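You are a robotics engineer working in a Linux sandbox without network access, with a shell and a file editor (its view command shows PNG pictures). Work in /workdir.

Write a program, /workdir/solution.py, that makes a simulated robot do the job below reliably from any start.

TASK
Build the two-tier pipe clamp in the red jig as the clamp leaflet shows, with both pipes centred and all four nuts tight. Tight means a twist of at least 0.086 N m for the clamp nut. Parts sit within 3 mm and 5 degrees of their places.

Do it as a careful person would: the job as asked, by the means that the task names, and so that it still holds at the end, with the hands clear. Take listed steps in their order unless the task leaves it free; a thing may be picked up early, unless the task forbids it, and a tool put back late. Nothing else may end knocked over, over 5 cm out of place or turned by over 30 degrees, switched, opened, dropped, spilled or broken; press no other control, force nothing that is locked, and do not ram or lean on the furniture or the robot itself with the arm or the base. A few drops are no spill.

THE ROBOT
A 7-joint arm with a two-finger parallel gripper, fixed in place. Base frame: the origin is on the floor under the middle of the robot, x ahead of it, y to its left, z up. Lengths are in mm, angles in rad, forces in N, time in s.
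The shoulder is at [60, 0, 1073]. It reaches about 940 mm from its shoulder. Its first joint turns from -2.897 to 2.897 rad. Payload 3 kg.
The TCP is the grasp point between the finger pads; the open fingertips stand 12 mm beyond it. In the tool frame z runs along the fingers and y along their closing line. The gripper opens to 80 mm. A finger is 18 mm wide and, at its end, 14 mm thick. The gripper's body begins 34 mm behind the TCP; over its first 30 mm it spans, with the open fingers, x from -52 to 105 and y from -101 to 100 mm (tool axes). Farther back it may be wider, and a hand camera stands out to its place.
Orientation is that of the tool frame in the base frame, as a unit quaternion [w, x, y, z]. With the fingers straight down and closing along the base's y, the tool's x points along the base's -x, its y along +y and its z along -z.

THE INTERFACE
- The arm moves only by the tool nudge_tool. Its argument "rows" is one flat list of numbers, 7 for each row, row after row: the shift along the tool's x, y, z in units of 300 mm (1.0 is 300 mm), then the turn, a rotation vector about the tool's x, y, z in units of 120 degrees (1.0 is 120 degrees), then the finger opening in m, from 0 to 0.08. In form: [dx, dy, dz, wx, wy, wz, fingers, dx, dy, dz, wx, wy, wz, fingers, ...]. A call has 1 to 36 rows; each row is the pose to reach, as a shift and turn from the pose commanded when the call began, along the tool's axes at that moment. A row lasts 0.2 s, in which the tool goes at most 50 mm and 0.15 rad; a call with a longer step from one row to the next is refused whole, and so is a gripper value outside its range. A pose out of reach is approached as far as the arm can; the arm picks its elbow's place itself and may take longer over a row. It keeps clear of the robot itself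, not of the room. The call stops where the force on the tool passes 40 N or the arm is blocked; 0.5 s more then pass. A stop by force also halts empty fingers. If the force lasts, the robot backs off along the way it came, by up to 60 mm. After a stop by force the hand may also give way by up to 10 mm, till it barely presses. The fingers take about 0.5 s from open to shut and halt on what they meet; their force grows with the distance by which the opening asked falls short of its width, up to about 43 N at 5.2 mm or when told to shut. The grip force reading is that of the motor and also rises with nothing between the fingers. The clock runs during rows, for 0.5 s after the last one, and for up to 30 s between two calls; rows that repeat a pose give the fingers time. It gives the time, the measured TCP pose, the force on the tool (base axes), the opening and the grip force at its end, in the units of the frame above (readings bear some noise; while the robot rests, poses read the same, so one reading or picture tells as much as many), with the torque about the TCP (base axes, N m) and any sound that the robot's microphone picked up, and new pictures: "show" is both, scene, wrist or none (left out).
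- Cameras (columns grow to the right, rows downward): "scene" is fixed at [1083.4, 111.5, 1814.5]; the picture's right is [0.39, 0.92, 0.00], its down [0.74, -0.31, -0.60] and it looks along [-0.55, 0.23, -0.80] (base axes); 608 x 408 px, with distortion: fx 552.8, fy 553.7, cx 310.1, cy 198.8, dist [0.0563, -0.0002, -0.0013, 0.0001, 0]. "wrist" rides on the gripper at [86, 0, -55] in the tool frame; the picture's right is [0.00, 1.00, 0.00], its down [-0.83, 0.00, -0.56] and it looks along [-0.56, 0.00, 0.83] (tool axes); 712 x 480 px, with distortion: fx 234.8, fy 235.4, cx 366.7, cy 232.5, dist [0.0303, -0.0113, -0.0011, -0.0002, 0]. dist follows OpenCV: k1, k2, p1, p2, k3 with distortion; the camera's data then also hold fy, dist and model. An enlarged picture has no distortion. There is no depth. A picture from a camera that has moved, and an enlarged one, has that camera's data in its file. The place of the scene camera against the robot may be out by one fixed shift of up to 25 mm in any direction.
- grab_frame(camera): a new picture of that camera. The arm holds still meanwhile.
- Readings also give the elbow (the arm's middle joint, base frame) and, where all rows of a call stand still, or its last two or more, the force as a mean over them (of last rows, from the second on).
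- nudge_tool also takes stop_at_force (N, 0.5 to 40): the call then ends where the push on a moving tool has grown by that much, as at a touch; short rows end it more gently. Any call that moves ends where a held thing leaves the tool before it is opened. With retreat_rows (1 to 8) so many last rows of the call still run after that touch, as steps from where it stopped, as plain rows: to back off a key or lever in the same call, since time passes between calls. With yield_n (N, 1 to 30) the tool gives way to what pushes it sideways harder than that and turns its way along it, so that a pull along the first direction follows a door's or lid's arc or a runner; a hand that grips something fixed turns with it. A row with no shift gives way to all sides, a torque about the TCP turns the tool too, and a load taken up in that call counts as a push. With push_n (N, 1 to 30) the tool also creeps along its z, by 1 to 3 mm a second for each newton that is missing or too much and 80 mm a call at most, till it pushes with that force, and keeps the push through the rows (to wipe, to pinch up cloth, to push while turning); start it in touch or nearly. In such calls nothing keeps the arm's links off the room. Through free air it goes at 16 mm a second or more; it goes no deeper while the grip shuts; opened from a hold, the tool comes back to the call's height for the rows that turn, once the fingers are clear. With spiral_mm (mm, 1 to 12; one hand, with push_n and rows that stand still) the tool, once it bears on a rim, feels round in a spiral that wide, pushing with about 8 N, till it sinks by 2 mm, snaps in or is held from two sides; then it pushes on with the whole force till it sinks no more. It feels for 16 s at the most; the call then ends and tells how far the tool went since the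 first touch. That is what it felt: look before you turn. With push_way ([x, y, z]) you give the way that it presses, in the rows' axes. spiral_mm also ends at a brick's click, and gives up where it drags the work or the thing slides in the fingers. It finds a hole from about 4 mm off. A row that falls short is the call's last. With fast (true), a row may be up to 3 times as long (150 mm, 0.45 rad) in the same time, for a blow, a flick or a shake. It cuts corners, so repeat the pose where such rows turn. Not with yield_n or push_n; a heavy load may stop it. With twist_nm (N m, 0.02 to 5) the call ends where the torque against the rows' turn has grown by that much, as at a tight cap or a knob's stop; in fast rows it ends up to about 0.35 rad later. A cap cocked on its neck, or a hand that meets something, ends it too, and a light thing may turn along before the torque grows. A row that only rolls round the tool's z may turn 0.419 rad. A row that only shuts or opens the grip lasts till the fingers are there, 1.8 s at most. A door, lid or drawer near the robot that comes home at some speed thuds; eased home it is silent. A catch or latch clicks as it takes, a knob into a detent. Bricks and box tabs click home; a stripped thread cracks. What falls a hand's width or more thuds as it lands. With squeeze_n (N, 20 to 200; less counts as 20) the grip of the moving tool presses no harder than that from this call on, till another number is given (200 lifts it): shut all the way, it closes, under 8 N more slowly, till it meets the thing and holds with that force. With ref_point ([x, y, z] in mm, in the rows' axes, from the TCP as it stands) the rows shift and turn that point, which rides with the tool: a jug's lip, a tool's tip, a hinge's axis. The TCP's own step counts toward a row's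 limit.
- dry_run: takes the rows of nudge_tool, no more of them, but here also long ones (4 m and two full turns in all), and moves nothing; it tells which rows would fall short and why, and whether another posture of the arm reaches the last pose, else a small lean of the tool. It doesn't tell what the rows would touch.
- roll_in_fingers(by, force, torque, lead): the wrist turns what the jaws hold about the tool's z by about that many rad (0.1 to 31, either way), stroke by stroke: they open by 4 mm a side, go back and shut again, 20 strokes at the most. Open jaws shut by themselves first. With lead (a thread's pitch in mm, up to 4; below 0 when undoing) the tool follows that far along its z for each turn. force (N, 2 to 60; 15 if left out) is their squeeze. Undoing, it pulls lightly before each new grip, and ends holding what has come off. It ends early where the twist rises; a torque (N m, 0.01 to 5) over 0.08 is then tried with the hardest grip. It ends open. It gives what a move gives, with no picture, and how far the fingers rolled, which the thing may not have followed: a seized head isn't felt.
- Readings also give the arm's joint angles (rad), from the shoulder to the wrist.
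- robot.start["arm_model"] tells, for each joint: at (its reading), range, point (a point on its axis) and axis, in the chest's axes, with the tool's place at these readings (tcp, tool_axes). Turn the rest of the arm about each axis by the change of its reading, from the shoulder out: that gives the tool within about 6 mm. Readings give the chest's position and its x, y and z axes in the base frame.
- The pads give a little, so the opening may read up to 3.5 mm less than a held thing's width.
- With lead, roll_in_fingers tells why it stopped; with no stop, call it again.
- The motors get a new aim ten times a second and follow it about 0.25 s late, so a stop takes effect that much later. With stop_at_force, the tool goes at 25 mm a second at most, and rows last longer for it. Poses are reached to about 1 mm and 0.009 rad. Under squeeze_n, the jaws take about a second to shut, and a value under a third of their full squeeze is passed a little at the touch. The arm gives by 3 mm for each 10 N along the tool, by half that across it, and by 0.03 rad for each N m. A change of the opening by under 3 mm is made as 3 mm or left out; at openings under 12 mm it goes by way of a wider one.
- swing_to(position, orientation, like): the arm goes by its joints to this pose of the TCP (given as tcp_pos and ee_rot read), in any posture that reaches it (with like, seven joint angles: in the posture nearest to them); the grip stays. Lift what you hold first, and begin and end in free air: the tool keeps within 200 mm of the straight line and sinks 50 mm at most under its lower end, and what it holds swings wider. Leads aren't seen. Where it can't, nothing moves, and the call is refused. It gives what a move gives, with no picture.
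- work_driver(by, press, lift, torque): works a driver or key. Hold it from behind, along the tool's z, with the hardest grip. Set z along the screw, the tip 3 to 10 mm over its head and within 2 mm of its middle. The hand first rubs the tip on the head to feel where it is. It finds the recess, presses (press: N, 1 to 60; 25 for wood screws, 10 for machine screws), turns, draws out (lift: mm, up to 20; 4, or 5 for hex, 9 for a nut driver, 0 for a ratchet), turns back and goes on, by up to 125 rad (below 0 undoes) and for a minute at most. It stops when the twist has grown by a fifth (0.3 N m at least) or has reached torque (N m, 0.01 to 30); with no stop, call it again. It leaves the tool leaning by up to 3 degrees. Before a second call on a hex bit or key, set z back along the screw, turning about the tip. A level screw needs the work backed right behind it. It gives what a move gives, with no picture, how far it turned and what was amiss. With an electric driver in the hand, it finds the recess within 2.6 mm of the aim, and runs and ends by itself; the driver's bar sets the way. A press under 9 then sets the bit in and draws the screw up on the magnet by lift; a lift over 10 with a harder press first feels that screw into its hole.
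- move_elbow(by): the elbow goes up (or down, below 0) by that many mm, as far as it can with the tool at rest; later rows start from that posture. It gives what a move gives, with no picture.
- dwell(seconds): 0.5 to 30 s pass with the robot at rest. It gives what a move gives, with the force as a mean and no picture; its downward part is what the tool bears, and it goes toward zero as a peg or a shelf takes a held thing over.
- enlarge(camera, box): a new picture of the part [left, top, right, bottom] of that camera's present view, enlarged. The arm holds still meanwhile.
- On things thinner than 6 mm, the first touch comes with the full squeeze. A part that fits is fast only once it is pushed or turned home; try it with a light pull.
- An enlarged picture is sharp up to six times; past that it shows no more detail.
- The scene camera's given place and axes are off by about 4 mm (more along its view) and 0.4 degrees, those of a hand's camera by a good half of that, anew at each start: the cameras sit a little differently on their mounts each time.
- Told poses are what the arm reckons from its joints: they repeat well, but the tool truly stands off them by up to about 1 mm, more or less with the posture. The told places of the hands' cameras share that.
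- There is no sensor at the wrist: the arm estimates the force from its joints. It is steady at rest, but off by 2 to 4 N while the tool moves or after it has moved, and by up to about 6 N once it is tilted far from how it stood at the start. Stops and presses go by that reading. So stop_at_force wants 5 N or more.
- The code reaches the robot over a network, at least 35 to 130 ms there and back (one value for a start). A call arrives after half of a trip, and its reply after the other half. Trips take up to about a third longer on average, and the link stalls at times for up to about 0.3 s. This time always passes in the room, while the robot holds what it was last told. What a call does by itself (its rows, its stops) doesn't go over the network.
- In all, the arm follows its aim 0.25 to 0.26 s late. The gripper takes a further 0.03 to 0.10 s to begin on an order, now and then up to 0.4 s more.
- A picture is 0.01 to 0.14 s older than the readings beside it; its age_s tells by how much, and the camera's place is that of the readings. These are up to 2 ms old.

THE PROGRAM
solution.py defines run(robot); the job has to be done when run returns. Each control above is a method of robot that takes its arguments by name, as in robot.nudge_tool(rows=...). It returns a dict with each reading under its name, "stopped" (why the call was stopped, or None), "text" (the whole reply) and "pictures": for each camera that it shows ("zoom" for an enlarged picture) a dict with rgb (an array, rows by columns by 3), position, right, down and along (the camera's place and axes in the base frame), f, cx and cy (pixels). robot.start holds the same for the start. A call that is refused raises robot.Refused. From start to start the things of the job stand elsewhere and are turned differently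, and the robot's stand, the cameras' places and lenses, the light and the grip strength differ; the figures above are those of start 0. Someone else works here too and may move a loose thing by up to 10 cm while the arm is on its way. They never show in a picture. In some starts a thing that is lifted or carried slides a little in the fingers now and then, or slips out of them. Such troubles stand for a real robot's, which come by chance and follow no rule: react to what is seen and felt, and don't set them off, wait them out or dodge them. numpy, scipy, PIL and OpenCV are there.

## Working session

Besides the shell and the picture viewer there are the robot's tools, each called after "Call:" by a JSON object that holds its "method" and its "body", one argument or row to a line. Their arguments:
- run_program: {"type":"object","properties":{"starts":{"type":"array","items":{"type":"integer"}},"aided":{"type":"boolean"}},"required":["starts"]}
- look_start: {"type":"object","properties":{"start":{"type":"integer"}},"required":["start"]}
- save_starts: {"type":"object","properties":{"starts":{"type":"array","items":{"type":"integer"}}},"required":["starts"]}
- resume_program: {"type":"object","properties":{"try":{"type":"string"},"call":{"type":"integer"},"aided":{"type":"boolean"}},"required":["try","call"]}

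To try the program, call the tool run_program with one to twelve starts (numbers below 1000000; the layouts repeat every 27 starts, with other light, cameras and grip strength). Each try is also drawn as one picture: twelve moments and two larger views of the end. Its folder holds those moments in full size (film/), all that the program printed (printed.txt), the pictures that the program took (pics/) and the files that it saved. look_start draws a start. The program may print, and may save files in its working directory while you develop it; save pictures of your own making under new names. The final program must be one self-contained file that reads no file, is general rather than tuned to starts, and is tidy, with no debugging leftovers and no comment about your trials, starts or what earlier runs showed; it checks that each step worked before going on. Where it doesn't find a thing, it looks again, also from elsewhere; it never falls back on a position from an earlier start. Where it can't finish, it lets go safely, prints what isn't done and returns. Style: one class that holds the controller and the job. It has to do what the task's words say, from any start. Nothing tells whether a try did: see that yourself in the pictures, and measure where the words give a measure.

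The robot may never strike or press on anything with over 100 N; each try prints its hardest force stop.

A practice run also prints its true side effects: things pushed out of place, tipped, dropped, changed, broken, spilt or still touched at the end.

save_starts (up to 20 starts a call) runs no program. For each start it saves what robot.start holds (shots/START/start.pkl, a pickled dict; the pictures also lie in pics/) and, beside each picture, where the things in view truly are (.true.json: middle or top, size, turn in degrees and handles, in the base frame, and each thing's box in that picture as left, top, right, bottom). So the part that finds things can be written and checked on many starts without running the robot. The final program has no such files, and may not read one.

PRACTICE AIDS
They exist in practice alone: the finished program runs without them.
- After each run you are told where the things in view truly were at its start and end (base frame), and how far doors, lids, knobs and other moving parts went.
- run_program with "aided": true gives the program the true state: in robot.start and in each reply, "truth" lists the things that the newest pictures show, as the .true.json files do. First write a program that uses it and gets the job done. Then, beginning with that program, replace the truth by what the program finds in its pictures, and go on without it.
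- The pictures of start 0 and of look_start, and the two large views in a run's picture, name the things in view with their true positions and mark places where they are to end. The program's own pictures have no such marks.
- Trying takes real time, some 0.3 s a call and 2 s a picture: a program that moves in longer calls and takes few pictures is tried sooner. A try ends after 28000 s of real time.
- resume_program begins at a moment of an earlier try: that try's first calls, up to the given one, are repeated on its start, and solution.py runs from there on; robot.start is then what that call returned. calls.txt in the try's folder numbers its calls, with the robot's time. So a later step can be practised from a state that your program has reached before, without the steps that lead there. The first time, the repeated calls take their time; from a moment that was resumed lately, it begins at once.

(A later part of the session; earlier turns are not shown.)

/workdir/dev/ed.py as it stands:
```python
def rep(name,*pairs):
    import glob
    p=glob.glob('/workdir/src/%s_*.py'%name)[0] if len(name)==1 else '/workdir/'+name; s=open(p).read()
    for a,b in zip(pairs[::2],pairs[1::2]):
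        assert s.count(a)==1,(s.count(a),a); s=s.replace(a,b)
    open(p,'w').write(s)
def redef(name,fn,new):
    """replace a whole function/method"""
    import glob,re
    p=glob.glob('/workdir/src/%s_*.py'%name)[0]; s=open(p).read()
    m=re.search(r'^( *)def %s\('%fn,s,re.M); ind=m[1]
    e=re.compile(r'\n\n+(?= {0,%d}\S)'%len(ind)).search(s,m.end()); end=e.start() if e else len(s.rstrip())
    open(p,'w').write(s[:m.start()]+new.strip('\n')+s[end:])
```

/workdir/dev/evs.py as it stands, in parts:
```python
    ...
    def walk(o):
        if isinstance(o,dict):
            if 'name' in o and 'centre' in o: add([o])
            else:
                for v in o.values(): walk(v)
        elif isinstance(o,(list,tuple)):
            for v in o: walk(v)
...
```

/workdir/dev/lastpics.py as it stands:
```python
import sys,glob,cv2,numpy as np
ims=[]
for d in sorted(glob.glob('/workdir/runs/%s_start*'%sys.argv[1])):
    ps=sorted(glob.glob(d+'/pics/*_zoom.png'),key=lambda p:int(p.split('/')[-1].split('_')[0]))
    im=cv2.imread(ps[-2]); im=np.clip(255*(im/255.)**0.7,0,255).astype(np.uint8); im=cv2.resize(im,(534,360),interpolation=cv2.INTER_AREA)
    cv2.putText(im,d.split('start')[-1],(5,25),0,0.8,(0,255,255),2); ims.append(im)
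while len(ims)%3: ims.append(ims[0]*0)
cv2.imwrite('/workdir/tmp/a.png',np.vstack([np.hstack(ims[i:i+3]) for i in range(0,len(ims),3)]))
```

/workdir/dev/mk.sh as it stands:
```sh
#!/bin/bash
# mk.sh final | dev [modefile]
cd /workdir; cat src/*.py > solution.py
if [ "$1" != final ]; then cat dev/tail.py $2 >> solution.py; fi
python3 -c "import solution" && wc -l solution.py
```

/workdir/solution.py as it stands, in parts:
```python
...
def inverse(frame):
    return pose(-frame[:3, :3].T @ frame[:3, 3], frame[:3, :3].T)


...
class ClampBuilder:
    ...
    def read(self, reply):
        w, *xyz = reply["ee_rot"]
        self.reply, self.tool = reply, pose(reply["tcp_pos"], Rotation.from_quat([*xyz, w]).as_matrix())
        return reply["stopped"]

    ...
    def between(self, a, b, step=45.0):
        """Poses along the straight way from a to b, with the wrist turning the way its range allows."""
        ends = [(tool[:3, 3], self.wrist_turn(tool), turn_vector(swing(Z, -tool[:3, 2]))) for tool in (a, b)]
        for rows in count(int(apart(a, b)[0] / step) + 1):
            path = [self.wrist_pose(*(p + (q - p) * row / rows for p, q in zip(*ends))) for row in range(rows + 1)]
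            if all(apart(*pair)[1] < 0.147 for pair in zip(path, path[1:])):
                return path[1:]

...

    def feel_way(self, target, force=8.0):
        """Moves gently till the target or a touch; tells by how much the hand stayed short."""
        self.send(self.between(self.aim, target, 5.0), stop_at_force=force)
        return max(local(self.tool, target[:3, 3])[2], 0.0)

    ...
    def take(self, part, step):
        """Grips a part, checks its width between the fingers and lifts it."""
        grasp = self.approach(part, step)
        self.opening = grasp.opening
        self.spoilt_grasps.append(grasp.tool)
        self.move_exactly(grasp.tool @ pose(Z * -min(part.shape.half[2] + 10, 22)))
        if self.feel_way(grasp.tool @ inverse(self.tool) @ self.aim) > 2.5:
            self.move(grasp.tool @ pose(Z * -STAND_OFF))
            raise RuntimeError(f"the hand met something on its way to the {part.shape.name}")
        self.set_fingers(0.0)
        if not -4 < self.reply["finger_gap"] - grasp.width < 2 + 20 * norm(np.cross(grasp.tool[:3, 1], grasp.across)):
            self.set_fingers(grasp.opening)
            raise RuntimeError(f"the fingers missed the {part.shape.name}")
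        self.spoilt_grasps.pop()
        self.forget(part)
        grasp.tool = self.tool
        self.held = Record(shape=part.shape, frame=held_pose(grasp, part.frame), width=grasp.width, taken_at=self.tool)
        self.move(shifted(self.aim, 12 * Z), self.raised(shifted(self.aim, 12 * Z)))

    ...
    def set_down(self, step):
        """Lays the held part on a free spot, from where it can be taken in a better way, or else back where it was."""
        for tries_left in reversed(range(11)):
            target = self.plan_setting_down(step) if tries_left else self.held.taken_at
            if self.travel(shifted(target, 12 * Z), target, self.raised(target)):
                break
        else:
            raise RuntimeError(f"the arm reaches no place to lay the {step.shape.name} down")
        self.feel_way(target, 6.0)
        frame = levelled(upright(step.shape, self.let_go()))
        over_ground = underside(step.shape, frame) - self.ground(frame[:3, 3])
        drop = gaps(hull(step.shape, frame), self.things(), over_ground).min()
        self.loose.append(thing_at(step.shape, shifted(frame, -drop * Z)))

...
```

```bash
cd /workdir && cat dev/contact.py; python3 dev/contact.py runs/052_start176 235 760 2 200
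```

```text
import cv2,numpy as np,glob,re,sys
d='/workdir/runs/%s/'%sys.argv[1]; t0,t1,st=map(float,sys.argv[2:5]); W=int(sys.argv[5]) if len(sys.argv)>5 else 200
calls=[l.split() for l in open(d+'calls.txt')]
pics=sorted(glob.glob(d+'pics/*zoom.png'),key=lambda f:int(re.search(r'(\d+)_zoom',f)[1]))
T=[float(c[1]) for c in calls if c[3]=='enlarge']; ims=[]
for t,p in [(t,p) for t,p in zip(T,pics) if t0<=t<=t1][::int(st)]:
    im=cv2.resize(cv2.imread(p),(W,W*27//40),interpolation=cv2.INTER_AREA); cv2.putText(im,'%s t%d'%(re.search(r'(\d+)_zoom',p)[1],t),(2,14),0,.45,(0,255,255),1); ims.append(im)
n=1600//W
while len(ims)%n: ims.append(ims[0]*0)
cv2.imwrite('/workdir/tmp/%s.png'%(sys.argv[6] if len(sys.argv)>6 else 'a'),np.vstack([np.hstack(ims[i:i+n]) for i in range(0,len(ims),n)]))Traceback (most recent call last):
  File "/workdir/dev/contact.py", line 3, in <module>
    calls=[l.split() for l in open(d+'calls.txt')]
                              ~~~~^^^^^^^^^^^^^^^
FileNotFoundError: [Errno 2] No such file or directory: '/workdir/runs/runs/052_start176/calls.txt'
```

View /workdir/tmp/a.png

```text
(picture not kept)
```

```bash
cd /workdir && grep -h "call .*->" runs/0[2-6]*/log.txt | grep "stop_at_force\|push_n" | sed 's/.*nudge_tool//; s/.push_way[^}]*//; s/ t [0-9].*//; s/row [0-9]*/row N/' | sed 's/[0-9.]\+ mm/N mm/g' | sort | uniq -c | sort -rn | head -30; grep -H -B3 -A3 "passed its limit" runs/0[2-6]*/log.txt | cut -c1-230 | head -50
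```

```text
    194  {'stop_at_force': 6.0} -> stopped in row N: the force on the tool changed by as much as was aske
     25  {'stop_at_force': 8.0} -> stopped in row N: the force on the tool changed by as much as was aske
      8  {'stop_at_force': 8.0} -> stopped in row N: the force on the tool changed by as much as was ask
      5  {'push_n': 8, 'spiral_mm': 3, } -> stopped in row N: it sank and bears again, or is held from two sides; 
      1  {'stop_at_force': 8.0} -> stopped in row N: the force on the tool passed its limit at 40 N (the 
      1  {'stop_at_force': 8.0} -> stopped in row N: the arm was blocked (arm near the robot's body); the
      1  {'push_n': 8, 'spiral_mm': 3, } -> 
runs/021_start85/log.txt- 714.5  grasp nut [343.5  45.5  -0.2] y19.6 t0.0 grip [-4.1  0.   9.7] y32.1 t157.1 w 17 awk 3.1 strain 0.4 lean 0.40 cost 14.7 wt 2.4 cpu 0.3
runs/021_start85/log.txt- 719.2   v161 settle nut m0.74 d [-0.2  0.5  0.1] a0.1 at [540.5 676.4 744.8] y25.4 t0.0
runs/021_start85/log.txt- 719.2  grasp nut [343.3  45.9  -0.5] y19.5 t0.0 grip [-4.1  0.   9.7] y32.1 t157.1 w 17 awk 3.1 strain 0.4 lean 0.40 cost 14.0 wt 2.4 cpu 0.4
runs/021_start85/log.txt: 723.3    call nudge_tool {'stop_at_force': 8.0} -> stopped in row 3: the force on the tool passed its limit at 40 N (the  t 724.7 tcp [541.2, 676.1, 755.3] F [-0.7, 1.3, 2.9] T [-0.08, 0.21, 0.13] gap 27.
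runs/021_start85/log.txt- 724.7   felt short 0.3 F [-0.7, 1.3, 2.9]
runs/021_start85/log.txt- 727.1  taken gap 16.2 q [ 0.6  1.   0.5  1.2 -0.6  0.7 -2.9]
runs/021_start85/log.txt- 727.1   v162 fit nut m0.69 d [ 0.7  0.1 -0.2] a0.3 at [-3.8  0.1  9.7] y32.2 t156.8
--
runs/023_start100/log.txt-  93.3   felt short 10.2 F [-1.0, 0.0, -5.5]
runs/023_start100/log.txt-  94.2 SETBACK RuntimeError('the stud plate could not be fitted as it was held')
runs/023_start100/log.txt-  96.1  grasp stud plate [222.9 -55.1  52.5] y-89.9 t0.0 grip [-10.    0.  -35.2] y0.0 t180.0 w 60 awk 1.1 strain 0.0 lean 0.00 cost 6.3 wt -0.3 cpu 0.3
runs/023_start100/log.txt:  97.1    call nudge_tool {} -> stopped in row 3: the force on the tool passed its limit at 43 N (the  t 98.6 tcp [371.4, 446.6, 809.5] F [-0.7, -1.7, 1.0] T [0.25, 0.07, 0.03] gap 69.8 q7 -0.412
runs/023_start100/log.txt:  98.6 SETBACK RuntimeError('stopped in row 3: the force on the tool passed its limit at 43 N (the readings are from after the stop); the commanded pose is now the measured one')
runs/023_start100/log.txt- 100.0  grasp stud plate [222.9 -55.1  52.5] y-89.9 t0.0 grip [ -8.9   0.  -34.7] y0.0 t180.0 w 60 awk 1.3 strain 0.0 lean 0.00 cost 12.4 wt -0.3 cpu 1.0
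runs/023_start100/log.txt- 103.1   v42 settle stud plate m0.16 d [  8.4   0.2 -10. ] a8.6 at [379.9 457.1 786.6] y-103.7 t0.0
runs/023_start100/log.txt- 103.1 SETBACK RuntimeError('the stud plate was no longer where it had been seen')
```

```bash
cd /workdir && python3 - <<'E'
import sys; sys.path.insert(0,'dev')
from ed import *
rep('f','def feel_way(self, target, force=8.0):','def feel_way(self, target, force=8.0, step=5.0):',
'self.between(self.aim, target, 5.0)','self.between(self.aim, target, step)',
'self.feel_way(grasp.tool @ inverse(self.tool) @ self.aim) > 2.5','self.feel_way(grasp.tool @ inverse(self.tool) @ self.aim, step=2.5) > 2.5',
'self.feel_way(target, 6.0)','self.feel_way(target, 6.0, step=2.5)')
E
dev/mk.sh final; awk 'length>120' solution.py | wc -l; python3 -m pyflakes solution.py 2>&1 | head -3; cp solution.py tmp/final_062.py; cp -r src tmp/src_062; tail -3 solution.py
```

```text
1751 solution.py
0
python3.13: No module named pyflakes

def run(robot):
    ClampBuilder(robot).build()
```

Call:
{"method": "run_program", "body": {
  "starts": [185,186,187,188,189,190,191,192,193,194,195,196]
}}

```text
start 185: the program ran to its end; ended at 1088 s after 624 calls; force stops 0; side effects: none; picture: runs/062_start185/film.png
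truly, at the start (base frame, mm): red clamp jig middle [418.0, 409.0, 760.0], turned -6.0 degrees; stud plate middle [430.0, 518.0, 807.0], turned -6.0 degrees; green half shell middle [271.0, 315.0, 759.0], turned -6.0 degrees; green half shell middle [100.0, 549.0, 750.0], turned -79.0 degrees; thick steel pipe middle [405.0, 294.0, 761.0], turned -97.0 degrees; green half shell middle [152.0, 328.0, 759.0], turned -6.0 degrees; green half shell middle [283.0, 419.0, 759.0], turned -6.0 degrees; gold spacer plate middle [539.0, 284.0, 759.0], turned -6.0 degrees; gold spacer plate middle [599.0, 277.0, 759.0], turned -6.0 degrees; black half shell middle [67.0, 319.0, 748.0], turned -164.0 degrees; black half shell middle [187.0, 452.0, 757.0], turned 88.0 degrees; thin steel pipe middle [619.0, 496.0, 758.0], turned 84.0 degrees; black half shell middle [295.0, 523.0, 757.0], turned -6.0 degrees; black half shell middle [235.0, 530.0, 757.0], turned -6.0 degrees; silver cover plate middle [551.0, 383.0, 760.0], turned -6.0 degrees; silver cover plate middle [610.0, 377.0, 760.0], turned -6.0 degrees
truly, at the end (base frame, mm): red clamp jig middle [418.0, 408.0, 760.0], turned -7.0 degrees; stud plate middle [417.0, 408.0, 815.0], turned -7.0 degrees; green half shell middle [368.0, 414.0, 782.0], turned -7.0 degrees; green half shell middle [467.0, 402.0, 782.0], turned 173.0 degrees; thick steel pipe middle [419.0, 408.0, 791.0], turned -97.0 degrees; green half shell middle [468.0, 402.0, 802.0], turned -7.0 degrees; green half shell middle [367.0, 414.0, 802.0], turned -7.0 degrees; gold spacer plate middle [367.0, 413.0, 814.0], turned -6.0 degrees; gold spacer plate middle [467.0, 401.0, 814.0], turned -6.0 degrees; black half shell middle [467.0, 402.0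, 824.0], turned 173.0 degrees; black half shell middle [368.0, 413.0, 824.0], turned 173.0 degrees; thin steel pipe middle [418.0, 408.0, 831.0], turned -97.0 degrees; black half shell middle [368.0, 413.0, 840.0], turned -7.0 degrees; black half shell middle [467.0, 402.0, 840.0], turned -7.0 degrees; silver cover plate middle [368.0, 413.0, 851.0], turned -7.0 degrees; silver cover plate middle [467.0, 401.0, 851.0], turned -7.0 degrees
Going for the nut again: the nut could not be fitted as it was held.
The clamp is built and its four nuts are tight.

start 186: the program ran to its end; ended at 1118 s after 661 calls; force stops 0; side effects: none; picture: runs/062_start186/film.png
truly, at the start (base frame, mm): red clamp jig middle [250.0, 474.0, 760.0], turned 0.0 degrees; stud plate middle [251.0, 584.0, 807.0], turned 0.0 degrees; green half shell middle [133.0, 369.0, 759.0], turned -174.0 degrees; green half shell middle [-29.0, 438.0, 759.0], turned -77.0 degrees; thick steel pipe middle [249.0, 359.0, 761.0], turned -91.0 degrees; green half shell middle [-6.0, 366.0, 759.0], turned 0.0 degrees; green half shell middle [115.0, 470.0, 759.0], turned 0.0 degrees; gold spacer plate middle [384.0, 363.0, 759.0], turned 0.0 degrees; gold spacer plate middle [444.0, 363.0, 759.0], turned 0.0 degrees; black half shell middle [-100.0, 526.0, 748.0], turned 168.0 degrees; black half shell middle [-92.0, 374.0, 748.0], turned -98.0 degrees; thin steel pipe middle [441.0, 583.0, 758.0], turned 90.0 degrees; black half shell middle [116.0, 575.0, 757.0], turned 0.0 degrees; black half shell middle [56.0, 575.0, 757.0], turned 0.0 degrees; silver cover plate middle [385.0, 463.0, 760.0], turned 0.0 degrees; silver cover plate middle [445.0, 463.0, 760.0],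 turned 0.0 degrees
truly, at the end (base frame, mm): red clamp jig middle [250.0, 474.0, 760.0], turned -1.0 degrees; stud plate middle [250.0, 474.0, 815.0], turned 0.0 degrees; green half shell middle [200.0, 474.0, 782.0], turned -180.0 degrees; green half shell middle [300.0, 474.0, 782.0], turned -180.0 degrees; thick steel pipe middle [249.0, 474.0, 791.0], turned 90.0 degrees; green half shell middle [300.0, 474.0, 802.0], turned 0.0 degrees; green half shell middle [200.0, 474.0, 802.0], turned 0.0 degrees; gold spacer plate middle [200.0, 474.0, 814.0], turned 0.0 degrees; gold spacer plate middle [300.0, 473.0, 814.0], turned 0.0 degrees; black half shell middle [200.0, 474.0, 824.0], turned 180.0 degrees; black half shell middle [300.0, 473.0, 824.0], turned 180.0 degrees; thin steel pipe middle [250.0, 474.0, 831.0], turned 90.0 degrees; black half shell middle [201.0, 474.0, 840.0], turned 0.0 degrees; black half shell middle [300.0, 473.0, 840.0], turned 0.0 degrees; silver cover plate middle [200.0, 474.0, 851.0], turned 1.0 degrees; silver cover plate middle [300.0, 473.0, 851.0], turned -1.0 degrees
Going for the black half shell again: stopped in row 4: the held thing left the tool.
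Going for the nut again: the nut could not be fitted as it was held.
Going for the nut again: the nut could not be fitted as it was held.
The clamp is built and its four nuts are tight.

start 187: the program ran to its end; ended at 1107 s after 624 calls; force stops 0; side effects: none; picture: runs/062_start187/film.png
truly, at the start (base frame, mm): red clamp jig middle [263.0, 610.0, 760.0], turned 6.0 degrees; stud plate middle [252.0, 719.0, 807.0], turned 6.0 degrees; green half shell middle [139.0, 487.0, 759.0], turned 6.0 degrees; green half shell middle [-33.0, 713.0, 759.0], turned -88.0 degrees; thick steel pipe middle [274.0, 495.0, 761.0], turned -85.0 degrees; green half shell middle [20.0, 475.0, 759.0], turned 6.0 degrees; green half shell middle [129.0, 591.0, 759.0], turned 6.0 degrees; gold spacer plate middle [408.0, 514.0, 759.0], turned 6.0 degrees; gold spacer plate middle [468.0, 520.0, 759.0], turned 6.0 degrees; black half shell middle [69.0, 585.0, 757.0], turned 6.0 degrees; black half shell middle [-16.0, 635.0, 757.0], turned -65.0 degrees; thin steel pipe middle [441.0, 738.0, 758.0], turned 96.0 degrees; black half shell middle [118.0, 696.0, 757.0], turned 6.0 degrees; black half shell middle [59.0, 690.0, 757.0], turned 6.0 degrees; silver cover plate middle [398.0, 613.0, 760.0], turned 6.0 degrees; silver cover plate middle [458.0, 619.0, 760.0], turned 6.0 degrees
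truly, at the end (base frame, mm): red clamp jig middle [263.0, 609.0, 760.0], turned 6.0 degrees; stud plate middle [263.0, 609.0, 815.0], turned 5.0 degrees; green half shell middle [313.0, 614.0, 782.0], turned 5.0 degrees; green half shell middle [213.0, 605.0, 782.0], turned 5.0 degrees; thick steel pipe middle [263.0, 609.0, 791.0], turned -85.0 degrees; green half shell middle [214.0, 605.0, 802.0], turned 5.0 degrees; green half shell middle [312.0, 614.0, 802.0], turned 5.0 degrees; gold spacer plate middle [313.0, 614.0, 814.0], turned 5.0 degrees; gold spacer plate middle [213.0, 605.0, 814.0], turned 6.0 degrees; black half shell middle [312.0, 614.0, 824.0], turned 5.0 degrees; black half shell middle [213.0, 604.0, 824.0], turned 6.0 degrees; thin steel pipe middle [263.0, 609.0, 831.0], turned -84.0 degrees; black half shell middle [312.0, 614.0, 840.0], turned 6.0 degrees; black half shell middle [213.0, 604.0, 840.0], turned 6.0 degrees; silver cover plate middle [313.0, 614.0, 851.0], turned 6.0 degrees; silver cover plate middle [214.0, 605.0, 851.0], turned 5.0 degrees
Going for the nut again: the nut could not be fitted as it was held.
Going for the nut again: the nut could not be fitted as it was held.
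The clamp is built and its four nuts are tight.

start 188: the program ran to its end; ended at 1148 s after 629 calls; force stops 0; side effects: none; picture: runs/062_start188/film.png
truly, at the start (base frame, mm): red clamp jig middle [188.0, 566.0, 760.0], turned 5.0 degrees; stud plate middle [179.0, 675.0, 807.0], turned 5.0 degrees; green half shell middle [53.0, 419.0, 759.0], turned -162.0 degrees; green half shell middle [-168.0, 617.0, 750.0], turned 8.0 degrees; thick steel pipe middle [197.0, 451.0, 761.0], turned -86.0 degrees; green half shell middle [-58.0, 436.0, 759.0], turned 5.0 degrees; green half shell middle [53.0, 550.0, 759.0], turned 5.0 degrees; gold spacer plate middle [331.0, 467.0, 759.0], turned 5.0 degrees; gold spacer plate middle [391.0, 471.0, 759.0], turned 5.0 degrees; black half shell middle [-157.0, 472.0, 748.0], turned -152.0 degrees; black half shell middle [-17.0, 551.0, 757.0], turned -128.0 degrees; thin steel pipe middle [368.0, 690.0, 758.0], turned 95.0 degrees; black half shell middle [45.0, 655.0, 757.0], turned 5.0 degrees; black half shell middle [-15.0, 650.0, 757.0], turned 5.0 degrees; silver cover plate middle [323.0, 566.0, 760.0], turned 5.0 degrees; silver cover plate middle [383.0, 571.0, 760.0], turned 5.0 degrees
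truly, at the end (base frame, mm): red clamp jig middle [188.0, 565.0, 760.0], turned 4.0 degrees; stud plate middle [188.0, 565.0, 815.0], turned 4.0 degrees; green half shell middle [239.0, 568.0, 782.0], turned -176.0 degrees; green half shell middle [139.0, 562.0, 782.0], turned 4.0 degrees; thick steel pipe middle [190.0, 565.0, 791.0], turned 94.0 degrees; green half shell middle [139.0, 562.0, 802.0], turned 4.0 degrees; green half shell middle [238.0, 568.0, 802.0], turned 4.0 degrees; gold spacer plate middle [239.0, 568.0, 814.0], turned 3.0 degrees; gold spacer plate middle [139.0, 561.0, 814.0], turned 3.0 degrees; black half shell middle [138.0, 561.0, 824.0], turned -176.0 degrees; black half shell middle [238.0, 568.0, 824.0], turned -176.0 degrees; thin steel pipe middle [189.0, 565.0, 831.0], turned 94.0 degrees; black half shell middle [238.0, 568.0, 840.0], turned 4.0 degrees; black half shell middle [138.0, 561.0, 840.0], turned 4.0 degrees; silver cover plate middle [238.0, 568.0, 851.0], turned 3.0 degrees; silver cover plate middle [139.0, 561.0, 851.0], turned 4.0 degrees
Going for the nut again: the nut could not be fitted as it was held.
The clamp is built and its four nuts are tight.

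start 189: the program ran to its end; ended at 1150 s after 673 calls; force stops 0; side effects: none; picture: runs/062_start189/film.png
truly, at the start (base frame, mm): red clamp jig middle [347.0, 474.0, 760.0], turned 3.0 degrees; stud plate middle [342.0, 584.0, 807.0], turned 3.0 degrees; green half shell middle [218.0, 357.0, 759.0], turned 3.0 degrees; green half shell middle [167.0, 300.0, 758.0], turned 14.0 degrees; thick steel pipe middle [353.0, 359.0, 761.0], turned -88.0 degrees; green half shell middle [98.0, 351.0, 759.0], turned 3.0 degrees; green half shell middle [213.0, 462.0, 759.0], turned 3.0 degrees; gold spacer plate middle [488.0, 371.0, 759.0], turned 3.0 degrees; gold spacer plate middle [548.0, 374.0, 759.0], turned 3.0 degrees; black half shell middle [98.0, 450.0, 757.0], turned 104.0 degrees; black half shell middle [6.0, 419.0, 748.0], turned -13.0 degrees; thin steel pipe middle [531.0, 594.0, 758.0], turned 93.0 degrees; black half shell middle [207.0, 567.0, 757.0], turned 3.0 degrees; black half shell middle [147.0, 564.0, 757.0], turned 3.0 degrees; silver cover plate middle [483.0, 471.0, 760.0], turned 3.0 degrees; silver cover plate middle [542.0, 474.0, 760.0], turned 3.0 degrees
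truly, at the end (base frame, mm): red clamp jig middle [348.0, 474.0, 760.0], turned 3.0 degrees; stud plate middle [348.0, 474.0, 815.0], turned 2.0 degrees; green half shell middle [398.0, 475.0, 782.0], turned 2.0 degrees; green half shell middle [298.0, 472.0, 782.0], turned 2.0 degrees; thick steel pipe middle [347.0, 474.0, 791.0], turned 91.0 degrees; green half shell middle [298.0, 472.0, 802.0], turned 2.0 degrees; green half shell middle [399.0, 475.0, 802.0], turned 2.0 degrees; gold spacer plate middle [398.0, 475.0, 814.0], turned 1.0 degrees; gold spacer plate middle [298.0, 472.0, 814.0], turned 2.0 degrees; black half shell middle [398.0, 476.0, 824.0], turned 2.0 degrees; black half shell middle [298.0, 472.0, 824.0], turned 2.0 degrees; thin steel pipe middle [347.0, 474.0, 831.0], turned -88.0 degrees; black half shell middle [398.0, 476.0, 840.0], turned 2.0 degrees; black half shell middle [297.0, 472.0, 840.0], turned 2.0 degrees; silver cover plate middle [399.0, 475.0, 851.0], turned 3.0 degrees; silver cover plate middle [298.0, 472.0, 851.0], turned 1.0 degrees
Going for the green half shell again: the green half shell has left the fingers.
Going for the nut again: the nut could not be fitted as it was held.
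Going for the nut again: the nut could not be fitted as it was held.
The clamp is built and its four nuts are tight.

start 190: the program ran to its end; ended at 1104 s after 665 calls; force stops 0; side effects: none; picture: runs/062_start190/film.png
truly, at the start (base frame, mm): red clamp jig middle [574.0, 37.0, 760.0], turned -51.0 degrees; stud plate middle [660.0, 105.0, 807.0], turned -51.0 degrees; green half shell middle [398.0, 100.0, 759.0], turned -66.0 degrees; green half shell middle [337.0, 261.0, 750.0], turned -80.0 degrees; thick steel pipe middle [484.0, -35.0, 761.0], turned -142.0 degrees; green half shell middle [329.0, 167.0, 759.0], turned -51.0 degrees; green half shell middle [486.0, 139.0, 759.0], turned -51.0 degrees; gold spacer plate middle [573.0, -138.0, 759.0], turned -51.0 degrees; gold spacer plate middle [610.0, -184.0, 759.0], turned -51.0 degrees; black half shell middle [448.0, 186.0, 757.0], turned -51.0 degrees; black half shell middle [533.0, 422.0, 748.0], turned -1.0 degrees; thin steel pipe middle [779.0, -43.0, 758.0], turned 39.0 degrees; black half shell middle [568.0, 204.0, 757.0], turned -51.0 degrees; black half shell middle [530.0, 251.0, 757.0], turned -51.0 degrees; silver cover plate middle [651.0, -75.0, 760.0], turned -51.0 degrees; silver cover plate middle [688.0, -122.0, 760.0], turned -51.0 degrees
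truly, at the end (base frame, mm): red clamp jig middle [574.0, 36.0, 760.0], turned -52.0 degrees; stud plate middle [573.0, 36.0, 815.0], turned -52.0 degrees; green half shell middle [543.0, 75.0, 782.0], turned -52.0 degrees; green half shell middle [605.0, -3.0, 782.0], turned 128.0 degrees; thick steel pipe middle [573.0, 36.0, 791.0], turned -142.0 degrees; green half shell middle [605.0, -3.0, 802.0], turned -52.0 degrees; green half shell middle [543.0, 75.0, 802.0], turned -52.0 degrees; gold spacer plate middle [543.0, 75.0, 814.0], turned -51.0 degrees; gold spacer plate middle [605.0, -2.0, 814.0], turned -51.0 degrees; black half shell middle [543.0, 76.0, 824.0], turned -52.0 degrees; black half shell middle [605.0, -3.0, 824.0], turned -52.0 degrees; thin steel pipe middle [574.0, 37.0, 831.0], turned 38.0 degrees; black half shell middle [542.0, 76.0, 840.0], turned -52.0 degrees; black half shell middle [605.0, -3.0, 840.0], turned -51.0 degrees; silver cover plate middle [542.0, 75.0, 851.0], turned -53.0 degrees; silver cover plate middle [605.0, -2.0, 851.0], turned -52.0 degrees
The clamp is built and its four nuts are tight.

start 191: the program ran to its end; ended at 1102 s after 623 calls; force stops 0; side effects: none; picture: runs/062_start191/film.png
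truly, at the start (base frame, mm): red clamp jig middle [376.0, 488.0, 760.0], turned -1.0 degrees; stud plate middle [377.0, 598.0, 807.0], turned -1.0 degrees; green half shell middle [239.0, 379.0, 759.0], turned -1.0 degrees; green half shell middle [179.0, 380.0, 759.0], turned -1.0 degrees; thick steel pipe middle [374.0, 373.0, 761.0], turned -91.0 degrees; green half shell middle [119.0, 381.0, 759.0], turned -1.0 degrees; green half shell middle [241.0, 484.0, 759.0], turned -1.0 degrees; gold spacer plate middle [509.0, 376.0, 759.0], turned -1.0 degrees; gold spacer plate middle [569.0, 375.0, 759.0], turned -1.0 degrees; black half shell middle [181.0, 485.0, 757.0], turned -1.0 degrees; black half shell middle [123.0, 546.0, 757.0], turned -155.0 degrees; thin steel pipe middle [567.0, 595.0, 758.0], turned 89.0 degrees; black half shell middle [242.0, 589.0, 757.0], turned -1.0 degrees; black half shell middle [182.0, 590.0, 757.0], turned -1.0 degrees; silver cover plate middle [511.0, 476.0, 760.0], turned -1.0 degrees; silver cover plate middle [571.0, 475.0, 760.0], turned -1.0 degrees
truly, at the end (base frame, mm): red clamp jig middle [376.0, 487.0, 760.0], turned -1.0 degrees; stud plate middle [376.0, 487.0, 815.0], turned -1.0 degrees; green half shell middle [326.0, 488.0, 782.0], turned -1.0 degrees; green half shell middle [426.0, 486.0, 782.0], turned -1.0 degrees; thick steel pipe middle [377.0, 487.0, 791.0], turned -91.0 degrees; green half shell middle [426.0, 486.0, 802.0], turned -1.0 degrees; green half shell middle [326.0, 488.0, 802.0], turned -1.0 degrees; gold spacer plate middle [326.0, 488.0, 814.0], turned -1.0 degrees; gold spacer plate middle [427.0, 487.0, 814.0], turned -1.0 degrees; black half shell middle [326.0, 487.0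, 824.0], turned 0.0 degrees; black half shell middle [426.0, 486.0, 824.0], turned 180.0 degrees; thin steel pipe middle [376.0, 486.0, 831.0], turned -90.0 degrees; black half shell middle [327.0, 487.0, 840.0], turned 0.0 degrees; black half shell middle [425.0, 486.0, 840.0], turned -1.0 degrees; silver cover plate middle [326.0, 488.0, 851.0], turned -1.0 degrees; silver cover plate middle [426.0, 486.0, 851.0], turned 0.0 degrees
Going for the nut again: the nut could not be fitted as it was held.
Going for the nut again: the nut could not be fitted as it was held.
The clamp is built and its four nuts are tight.

start 192: the program ran to its end; ended at 1238 s after 697 calls; force stops 0; side effects: none; picture: runs/062_start192/film.png
truly, at the start (base frame, mm): red clamp jig middle [250.0, 650.0, 760.0], turned 6.0 degrees; stud plate middle [239.0, 760.0, 807.0], turned 6.0 degrees; green half shell middle [126.0, 537.0, 759.0], turned 6.0 degrees; green half shell middle [-55.0, 759.0, 759.0], turned -116.0 degrees; thick steel pipe middle [261.0, 536.0, 761.0], turned -85.0 degrees; green half shell middle [6.0, 516.0, 759.0], turned 6.0 degrees; green half shell middle [116.0, 632.0, 759.0], turned 6.0 degrees; gold spacer plate middle [395.0, 554.0, 759.0], turned 6.0 degrees; gold spacer plate middle [454.0, 560.0, 759.0], turned 6.0 degrees; black half shell middle [-10.0, 664.0, 757.0], turned 145.0 degrees; black half shell middle [-95.0, 470.0, 748.0], turned 8.0 degrees; thin steel pipe middle [428.0, 778.0, 758.0], turned 96.0 degrees; black half shell middle [106.0, 737.0, 757.0], turned 6.0 degrees; black half shell middle [46.0, 731.0, 757.0], turned 6.0 degrees; silver cover plate middle [385.0, 653.0, 760.0], turned 6.0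 degrees; silver cover plate middle [445.0, 659.0, 760.0], turned 6.0 degrees
truly, at the end (base frame, mm): red clamp jig middle [250.0, 650.0, 760.0], turned 5.0 degrees; stud plate middle [250.0, 650.0, 815.0], turned 5.0 degrees; green half shell middle [301.0, 655.0, 782.0], turned 5.0 degrees; green half shell middle [200.0, 646.0, 782.0], turned -175.0 degrees; thick steel pipe middle [250.0, 650.0, 791.0], turned -85.0 degrees; green half shell middle [200.0, 646.0, 802.0], turned 6.0 degrees; green half shell middle [300.0, 654.0, 802.0], turned 5.0 degrees; gold spacer plate middle [300.0, 654.0, 814.0], turned 5.0 degrees; gold spacer plate middle [200.0, 645.0, 814.0], turned 6.0 degrees; black half shell middle [300.0, 655.0, 824.0], turned 5.0 degrees; black half shell middle [200.0, 646.0, 824.0], turned 5.0 degrees; thin steel pipe middle [250.0, 650.0, 831.0], turned -85.0 degrees; black half shell middle [301.0, 655.0, 840.0], turned 5.0 degrees; black half shell middle [201.0, 646.0, 840.0], turned 5.0 degrees; silver cover plate middle [300.0, 654.0, 851.0], turned 5.0 degrees; silver cover plate middle [201.0, 645.0, 851.0], turned 5.0 degrees
Going for the green half shell again: the green half shell was no longer where it had been seen.
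Going for the thin pipe again: the thin pipe could not be fitted as it was held.
Going for the nut again: the nut could not be fitted as it was held.
Going for the nut again: the nut was no longer where it had been seen.
Going for the nut again: the nut could not be fitted as it was held.
The clamp is built and its four nuts are tight.

start 193: the program ran to its end; ended at 1128 s after 643 calls; force stops 0; side effects: none; picture: runs/062_start193/film.png
truly, at the start (base frame, mm): red clamp jig middle [203.0, 594.0, 760.0], turned 6.0 degrees; stud plate middle [192.0, 704.0, 807.0], turned 6.0 degrees; green half shell middle [80.0, 471.0, 759.0], turned 6.0 degrees; green half shell middle [20.0, 465.0, 759.0], turned 6.0 degrees; thick steel pipe middle [215.0, 480.0, 761.0], turned -85.0 degrees; green half shell middle [-39.0, 459.0, 759.0], turned 6.0 degrees; green half shell middle [69.0, 575.0, 759.0], turned 6.0 degrees; gold spacer plate middle [349.0, 499.0, 759.0], turned 6.0 degrees; gold spacer plate middle [408.0, 505.0, 759.0], turned 6.0 degrees; black half shell middle [-146.0, 504.0, 748.0], turned -15.0 degrees; black half shell middle [-131.0, 409.0, 748.0], turned -99.0 degrees; thin steel pipe middle [381.0, 724.0, 758.0], turned 96.0 degrees; black half shell middle [58.0, 680.0, 757.0], turned 6.0 degrees; black half shell middle [-1.0, 674.0, 757.0], turned 6.0 degrees; silver cover plate middle [338.0, 599.0, 760.0], turned 6.0 degrees; silver cover plate middle [398.0, 605.0, 760.0], turned 6.0 degrees
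truly, at the end (base frame, mm): red clamp jig middle [203.0, 594.0, 760.0], turned 6.0 degrees; stud plate middle [204.0, 594.0, 815.0], turned 6.0 degrees; green half shell middle [254.0, 600.0, 782.0], turned 6.0 degrees; green half shell middle [154.0, 590.0, 782.0], turned 6.0 degrees; thick steel pipe middle [204.0, 595.0, 791.0], turned 96.0 degrees; green half shell middle [154.0, 590.0, 802.0], turned 6.0 degrees; green half shell middle [254.0, 600.0, 802.0], turned 6.0 degrees; gold spacer plate middle [253.0, 599.0, 814.0], turned 6.0 degrees; gold spacer plate middle [154.0, 589.0, 814.0], turned 6.0 degrees; black half shell middle [254.0, 599.0, 824.0], turned -174.0 degrees; black half shell middle [154.0, 589.0, 824.0], turned -174.0 degrees; thin steel pipe middle [204.0, 594.0, 831.0], turned -84.0 degrees; black half shell middle [253.0, 599.0, 840.0], turned 6.0 degrees; black half shell middle [154.0, 589.0, 840.0], turned 6.0 degrees; silver cover plate middle [253.0, 599.0, 851.0], turned 5.0 degrees; silver cover plate middle [155.0, 588.0, 851.0], turned 6.0 degrees
Going for the nut again: the nut could not be fitted as it was held.
Going for the nut again: the nut could not be fitted as it was held.
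The clamp is built and its four nuts are tight.

start 194: the program ran to its end; ended at 1135 s after 660 calls; force stops 0; side effects: none; picture: runs/062_start194/film.png
truly, at the start (base frame, mm): red clamp jig middle [237.0, 441.0, 760.0], turned -1.0 degrees; stud plate middle [239.0, 551.0, 807.0], turned -1.0 degrees; green half shell middle [101.0, 333.0, 759.0], turned -1.0 degrees; green half shell middle [-112.0, 392.0, 750.0], turned -15.0 degrees; thick steel pipe middle [236.0, 326.0, 761.0], turned -91.0 degrees; green half shell middle [-19.0, 335.0, 759.0], turned -1.0 degrees; green half shell middle [102.0, 438.0, 759.0], turned -1.0 degrees; gold spacer plate middle [371.0, 329.0, 759.0], turned -1.0 degrees; gold spacer plate middle [431.0, 329.0, 759.0], turned -1.0 degrees; black half shell middle [55.0, 348.0, 757.0], turned 5.0 degrees; black half shell middle [-93.0, 308.0, 752.0], turned -70.0 degrees; thin steel pipe middle [429.0, 549.0, 758.0], turned 89.0 degrees; black half shell middle [104.0, 543.0, 757.0], turned -1.0 degrees; black half shell middle [44.0, 544.0, 757.0], turned -1.0 degrees; silver cover plate middle [372.0, 429.0, 760.0], turned -1.0 degrees; silver cover plate middle [432.0, 428.0, 760.0], turned -1.0 degrees
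truly, at the end (base frame, mm): red clamp jig middle [238.0, 441.0, 760.0], turned -1.0 degrees; stud plate middle [238.0, 442.0, 815.0], turned -1.0 degrees; green half shell middle [188.0, 442.0, 782.0], turned -1.0 degrees; green half shell middle [287.0, 441.0, 782.0], turned 179.0 degrees; thick steel pipe middle [238.0, 441.0, 791.0], turned -91.0 degrees; green half shell middle [287.0, 440.0, 802.0], turned 0.0 degrees; green half shell middle [188.0, 442.0, 802.0], turned -1.0 degrees; gold spacer plate middle [188.0, 443.0, 814.0], turned -1.0 degrees; gold spacer plate middle [287.0, 440.0, 814.0], turned -2.0 degrees; black half shell middle [188.0, 442.0, 824.0], turned -1.0 degrees; black half shell middle [288.0, 441.0, 824.0], turned 179.0 degrees; thin steel pipe middle [238.0, 441.0, 831.0], turned -91.0 degrees; black half shell middle [188.0, 442.0, 840.0], turned -1.0 degrees; black half shell middle [288.0, 441.0, 840.0], turned -1.0 degrees; silver cover plate middle [188.0, 442.0, 851.0], turned 0.0 degrees; silver cover plate middle [287.0, 441.0, 851.0], turned 0.0 degrees
Going for the green half shell again: the hand met something on its way to the green half shell.
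Going for the green half shell again: the green half shell was no longer where it had been seen.
The clamp is built and its four nuts are tight.

start 195: the program ran to its end; ended at 1078 s after 630 calls; force stops 0; side effects: none; picture: runs/062_start195/film.png
truly, at the start (base frame, mm): red clamp jig middle [450.0, 528.0, 760.0], turned -43.0 degrees; stud plate middle [525.0, 608.0, 807.0], turned -43.0 degrees; green half shell middle [222.0, 504.0, 755.0], turned 47.0 degrees; green half shell middle [262.0, 663.0, 759.0], turned 82.0 degrees; thick steel pipe middle [371.0, 444.0, 761.0], turned -134.0 degrees; green half shell middle [189.0, 622.0, 759.0], turned -43.0 degrees; green half shell middle [348.0, 616.0, 759.0], turned -43.0 degrees; gold spacer plate middle [473.0, 355.0, 759.0], turned -43.0 degrees; gold spacer plate middle [517.0, 314.0, 759.0], turned -43.0 degrees; black half shell middle [166.0, 737.0, 748.0], turned 106.0 degrees; black half shell middle [296.0, 781.0, 757.0], turned 86.0 degrees; thin steel pipe middle [664.0, 478.0, 758.0], turned 47.0 degrees; black half shell middle [420.0, 693.0, 757.0], turned -43.0 degrees; black half shell middle [376.0, 734.0, 757.0], turned -43.0 degrees; silver cover plate middle [542.0, 428.0, 760.0], turned -43.0 degrees; silver cover plate middle [585.0, 387.0, 760.0], turned -43.0 degrees
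truly, at the end (base frame, mm): red clamp jig middle [450.0, 527.0, 760.0], turned -43.0 degrees; stud plate middle [450.0, 526.0, 815.0], turned -43.0 degrees; green half shell middle [413.0, 561.0, 782.0], turned -43.0 degrees; green half shell middle [486.0, 492.0, 782.0], turned 137.0 degrees; thick steel pipe middle [450.0, 526.0, 791.0], turned 47.0 degrees; green half shell middle [486.0, 492.0, 802.0], turned -43.0 degrees; green half shell middle [414.0, 560.0, 802.0], turned -44.0 degrees; gold spacer plate middle [415.0, 561.0, 814.0], turned -43.0 degrees; gold spacer plate middle [487.0, 492.0, 814.0], turned -43.0 degrees; black half shell middle [487.0, 492.0, 824.0], turned 136.0 degrees; black half shell middle [415.0, 561.0, 824.0], turned 136.0 degrees; thin steel pipe middle [451.0, 526.0, 831.0], turned 46.0 degrees; black half shell middle [415.0, 561.0, 840.0], turned -44.0 degrees; black half shell middle [487.0, 492.0, 840.0], turned -43.0 degrees; silver cover plate middle [414.0, 561.0, 851.0], turned -45.0 degrees; silver cover plate middle [486.0, 492.0, 851.0], turned -44.0 degrees
Going for the nut again: the nut could not be fitted as it was held.
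The clamp is built and its four nuts are tight.

start 196: the program ran to its end; ended at 1271 s after 702 calls; force stops 0; side effects: none; picture: runs/062_start196/film.png
truly, at the start (base frame, mm): red clamp jig middle [201.0, 488.0, 760.0], turned 6.0 degrees; stud plate middle [190.0, 597.0, 807.0], turned 6.0 degrees; green half shell middle [76.0, 337.0, 759.0], turned -84.0 degrees; green half shell middle [-161.0, 359.0, 750.0], turned -61.0 degrees; thick steel pipe middle [213.0, 373.0, 761.0], turned -85.0 degrees; green half shell middle [-41.0, 352.0, 759.0], turned 6.0 degrees; green half shell middle [67.0, 469.0, 759.0], turned 6.0 degrees; gold spacer plate middle [347.0, 392.0, 759.0], turned 6.0 degrees; gold spacer plate middle [407.0, 398.0, 759.0], turned 6.0 degrees; black half shell middle [-66.0, 551.0, 757.0], turned -140.0 degrees; black half shell middle [-99.0, 451.0, 755.0], turned -94.0 degrees; thin steel pipe middle [379.0, 617.0, 758.0], turned 96.0 degrees; black half shell middle [57.0, 573.0, 757.0], turned 6.0 degrees; black half shell middle [-3.0, 567.0, 757.0], turned 6.0 degrees; silver cover plate middle [337.0, 492.0, 760.0], turned 6.0 degrees; silver cover plate middle [396.0, 498.0, 760.0], turned 6.0 degrees
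truly, at the end (base frame, mm): red clamp jig middle [202.0, 486.0, 760.0], turned 6.0 degrees; stud plate middle [201.0, 485.0, 815.0], turned 6.0 degrees; green half shell middle [251.0, 491.0, 782.0], turned -174.0 degrees; green half shell middle [151.0, 480.0, 782.0], turned 6.0 degrees; thick steel pipe middle [201.0, 486.0, 791.0], turned 96.0 degrees; green half shell middle [151.0, 480.0, 802.0], turned 6.0 degrees; green half shell middle [251.0, 491.0, 802.0], turned 6.0 degrees; gold spacer plate middle [252.0, 490.0, 814.0], turned 6.0 degrees; gold spacer plate middle [152.0, 480.0, 814.0], turned 7.0 degrees; black half shell middle [251.0, 491.0, 824.0], turned -174.0 degrees; black half shell middle [152.0, 481.0, 824.0], turned -174.0 degrees; thin steel pipe middle [202.0, 486.0, 831.0], turned -84.0 degrees; black half shell middle [251.0, 491.0, 840.0], turned 5.0 degrees; black half shell middle [151.0, 481.0, 840.0], turned 6.0 degrees; silver cover plate middle [251.0, 490.0, 851.0], turned 4.0 degrees; silver cover plate middle [152.0, 480.0, 851.0], turned 6.0 degrees
Going for the gold spacer plate again: the arm fell short.
Going for the black half shell again: the black half shell was no longer where it had been seen.
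The clamp is built and its four nuts are tight.
```

```bash
cd /workdir && python3 dev/lastpics.py 062 && cp tmp/a.png tmp/nuts_062.png; for d in runs/062_*; do echo -n "${d##*start}: "; awk '{t=$2; if ($4=="roll_in_fingers") printf "%.0f ", t-p; p=t}' $d/calls.txt; echo; done; cmp solution.py runs/062_start185/solution.py && echo same; grep -n -i "open(\|pickle\|imwrite\|truth\|start [0-9]\|trial\|debug\|TODO" solution.py; python3 - <<'E'
import ast,collections,re
s=open('/workdir/solution.py').read(); t=ast.parse(s); c=collections.Counter(re.findall(r'\w+',s))
names=[n.name for n in ast.walk(t) if isinstance(n,ast.FunctionDef)]+[x.id for n in t.body if isinstance(n,ast.Assign) for x in ast.walk(n.targets[0]) if isinstance(x,ast.Name)]
print('unused',[n for n in names if c[n]<2], 'classes',[n.name for n in t.body if isinstance(n,ast.ClassDef)])
E
```

```text
185: 50 64 11 50 65 11 52 67 11 51 66 11 
186: 48 62 11 49 62 10 48 62 10 49 62 11 
187: 48 63 11 50 64 11 50 63 11 50 63 11 
188: 51 66 11 49 62 11 49 63 11 49 63 11 
189: 50 64 11 49 64 11 49 63 11 49 63 14 
190: 49 63 11 49 63 11 49 64 10 49 63 10 
191: 49 63 11 50 63 11 50 65 10 49 64 11 
192: 50 64 11 51 68 11 50 65 11 50 64 11 
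193: 50 63 11 50 63 11 51 64 11 49 63 22 
194: 50 64 11 50 66 11 50 64 11 50 64 11 
195: 48 64 10 48 62 11 48 62 11 50 63 10 
196: 48 63 11 48 63 11 48 63 25 48 63 53 
same
unused ['__init__'] classes ['ClampBuilder']
```

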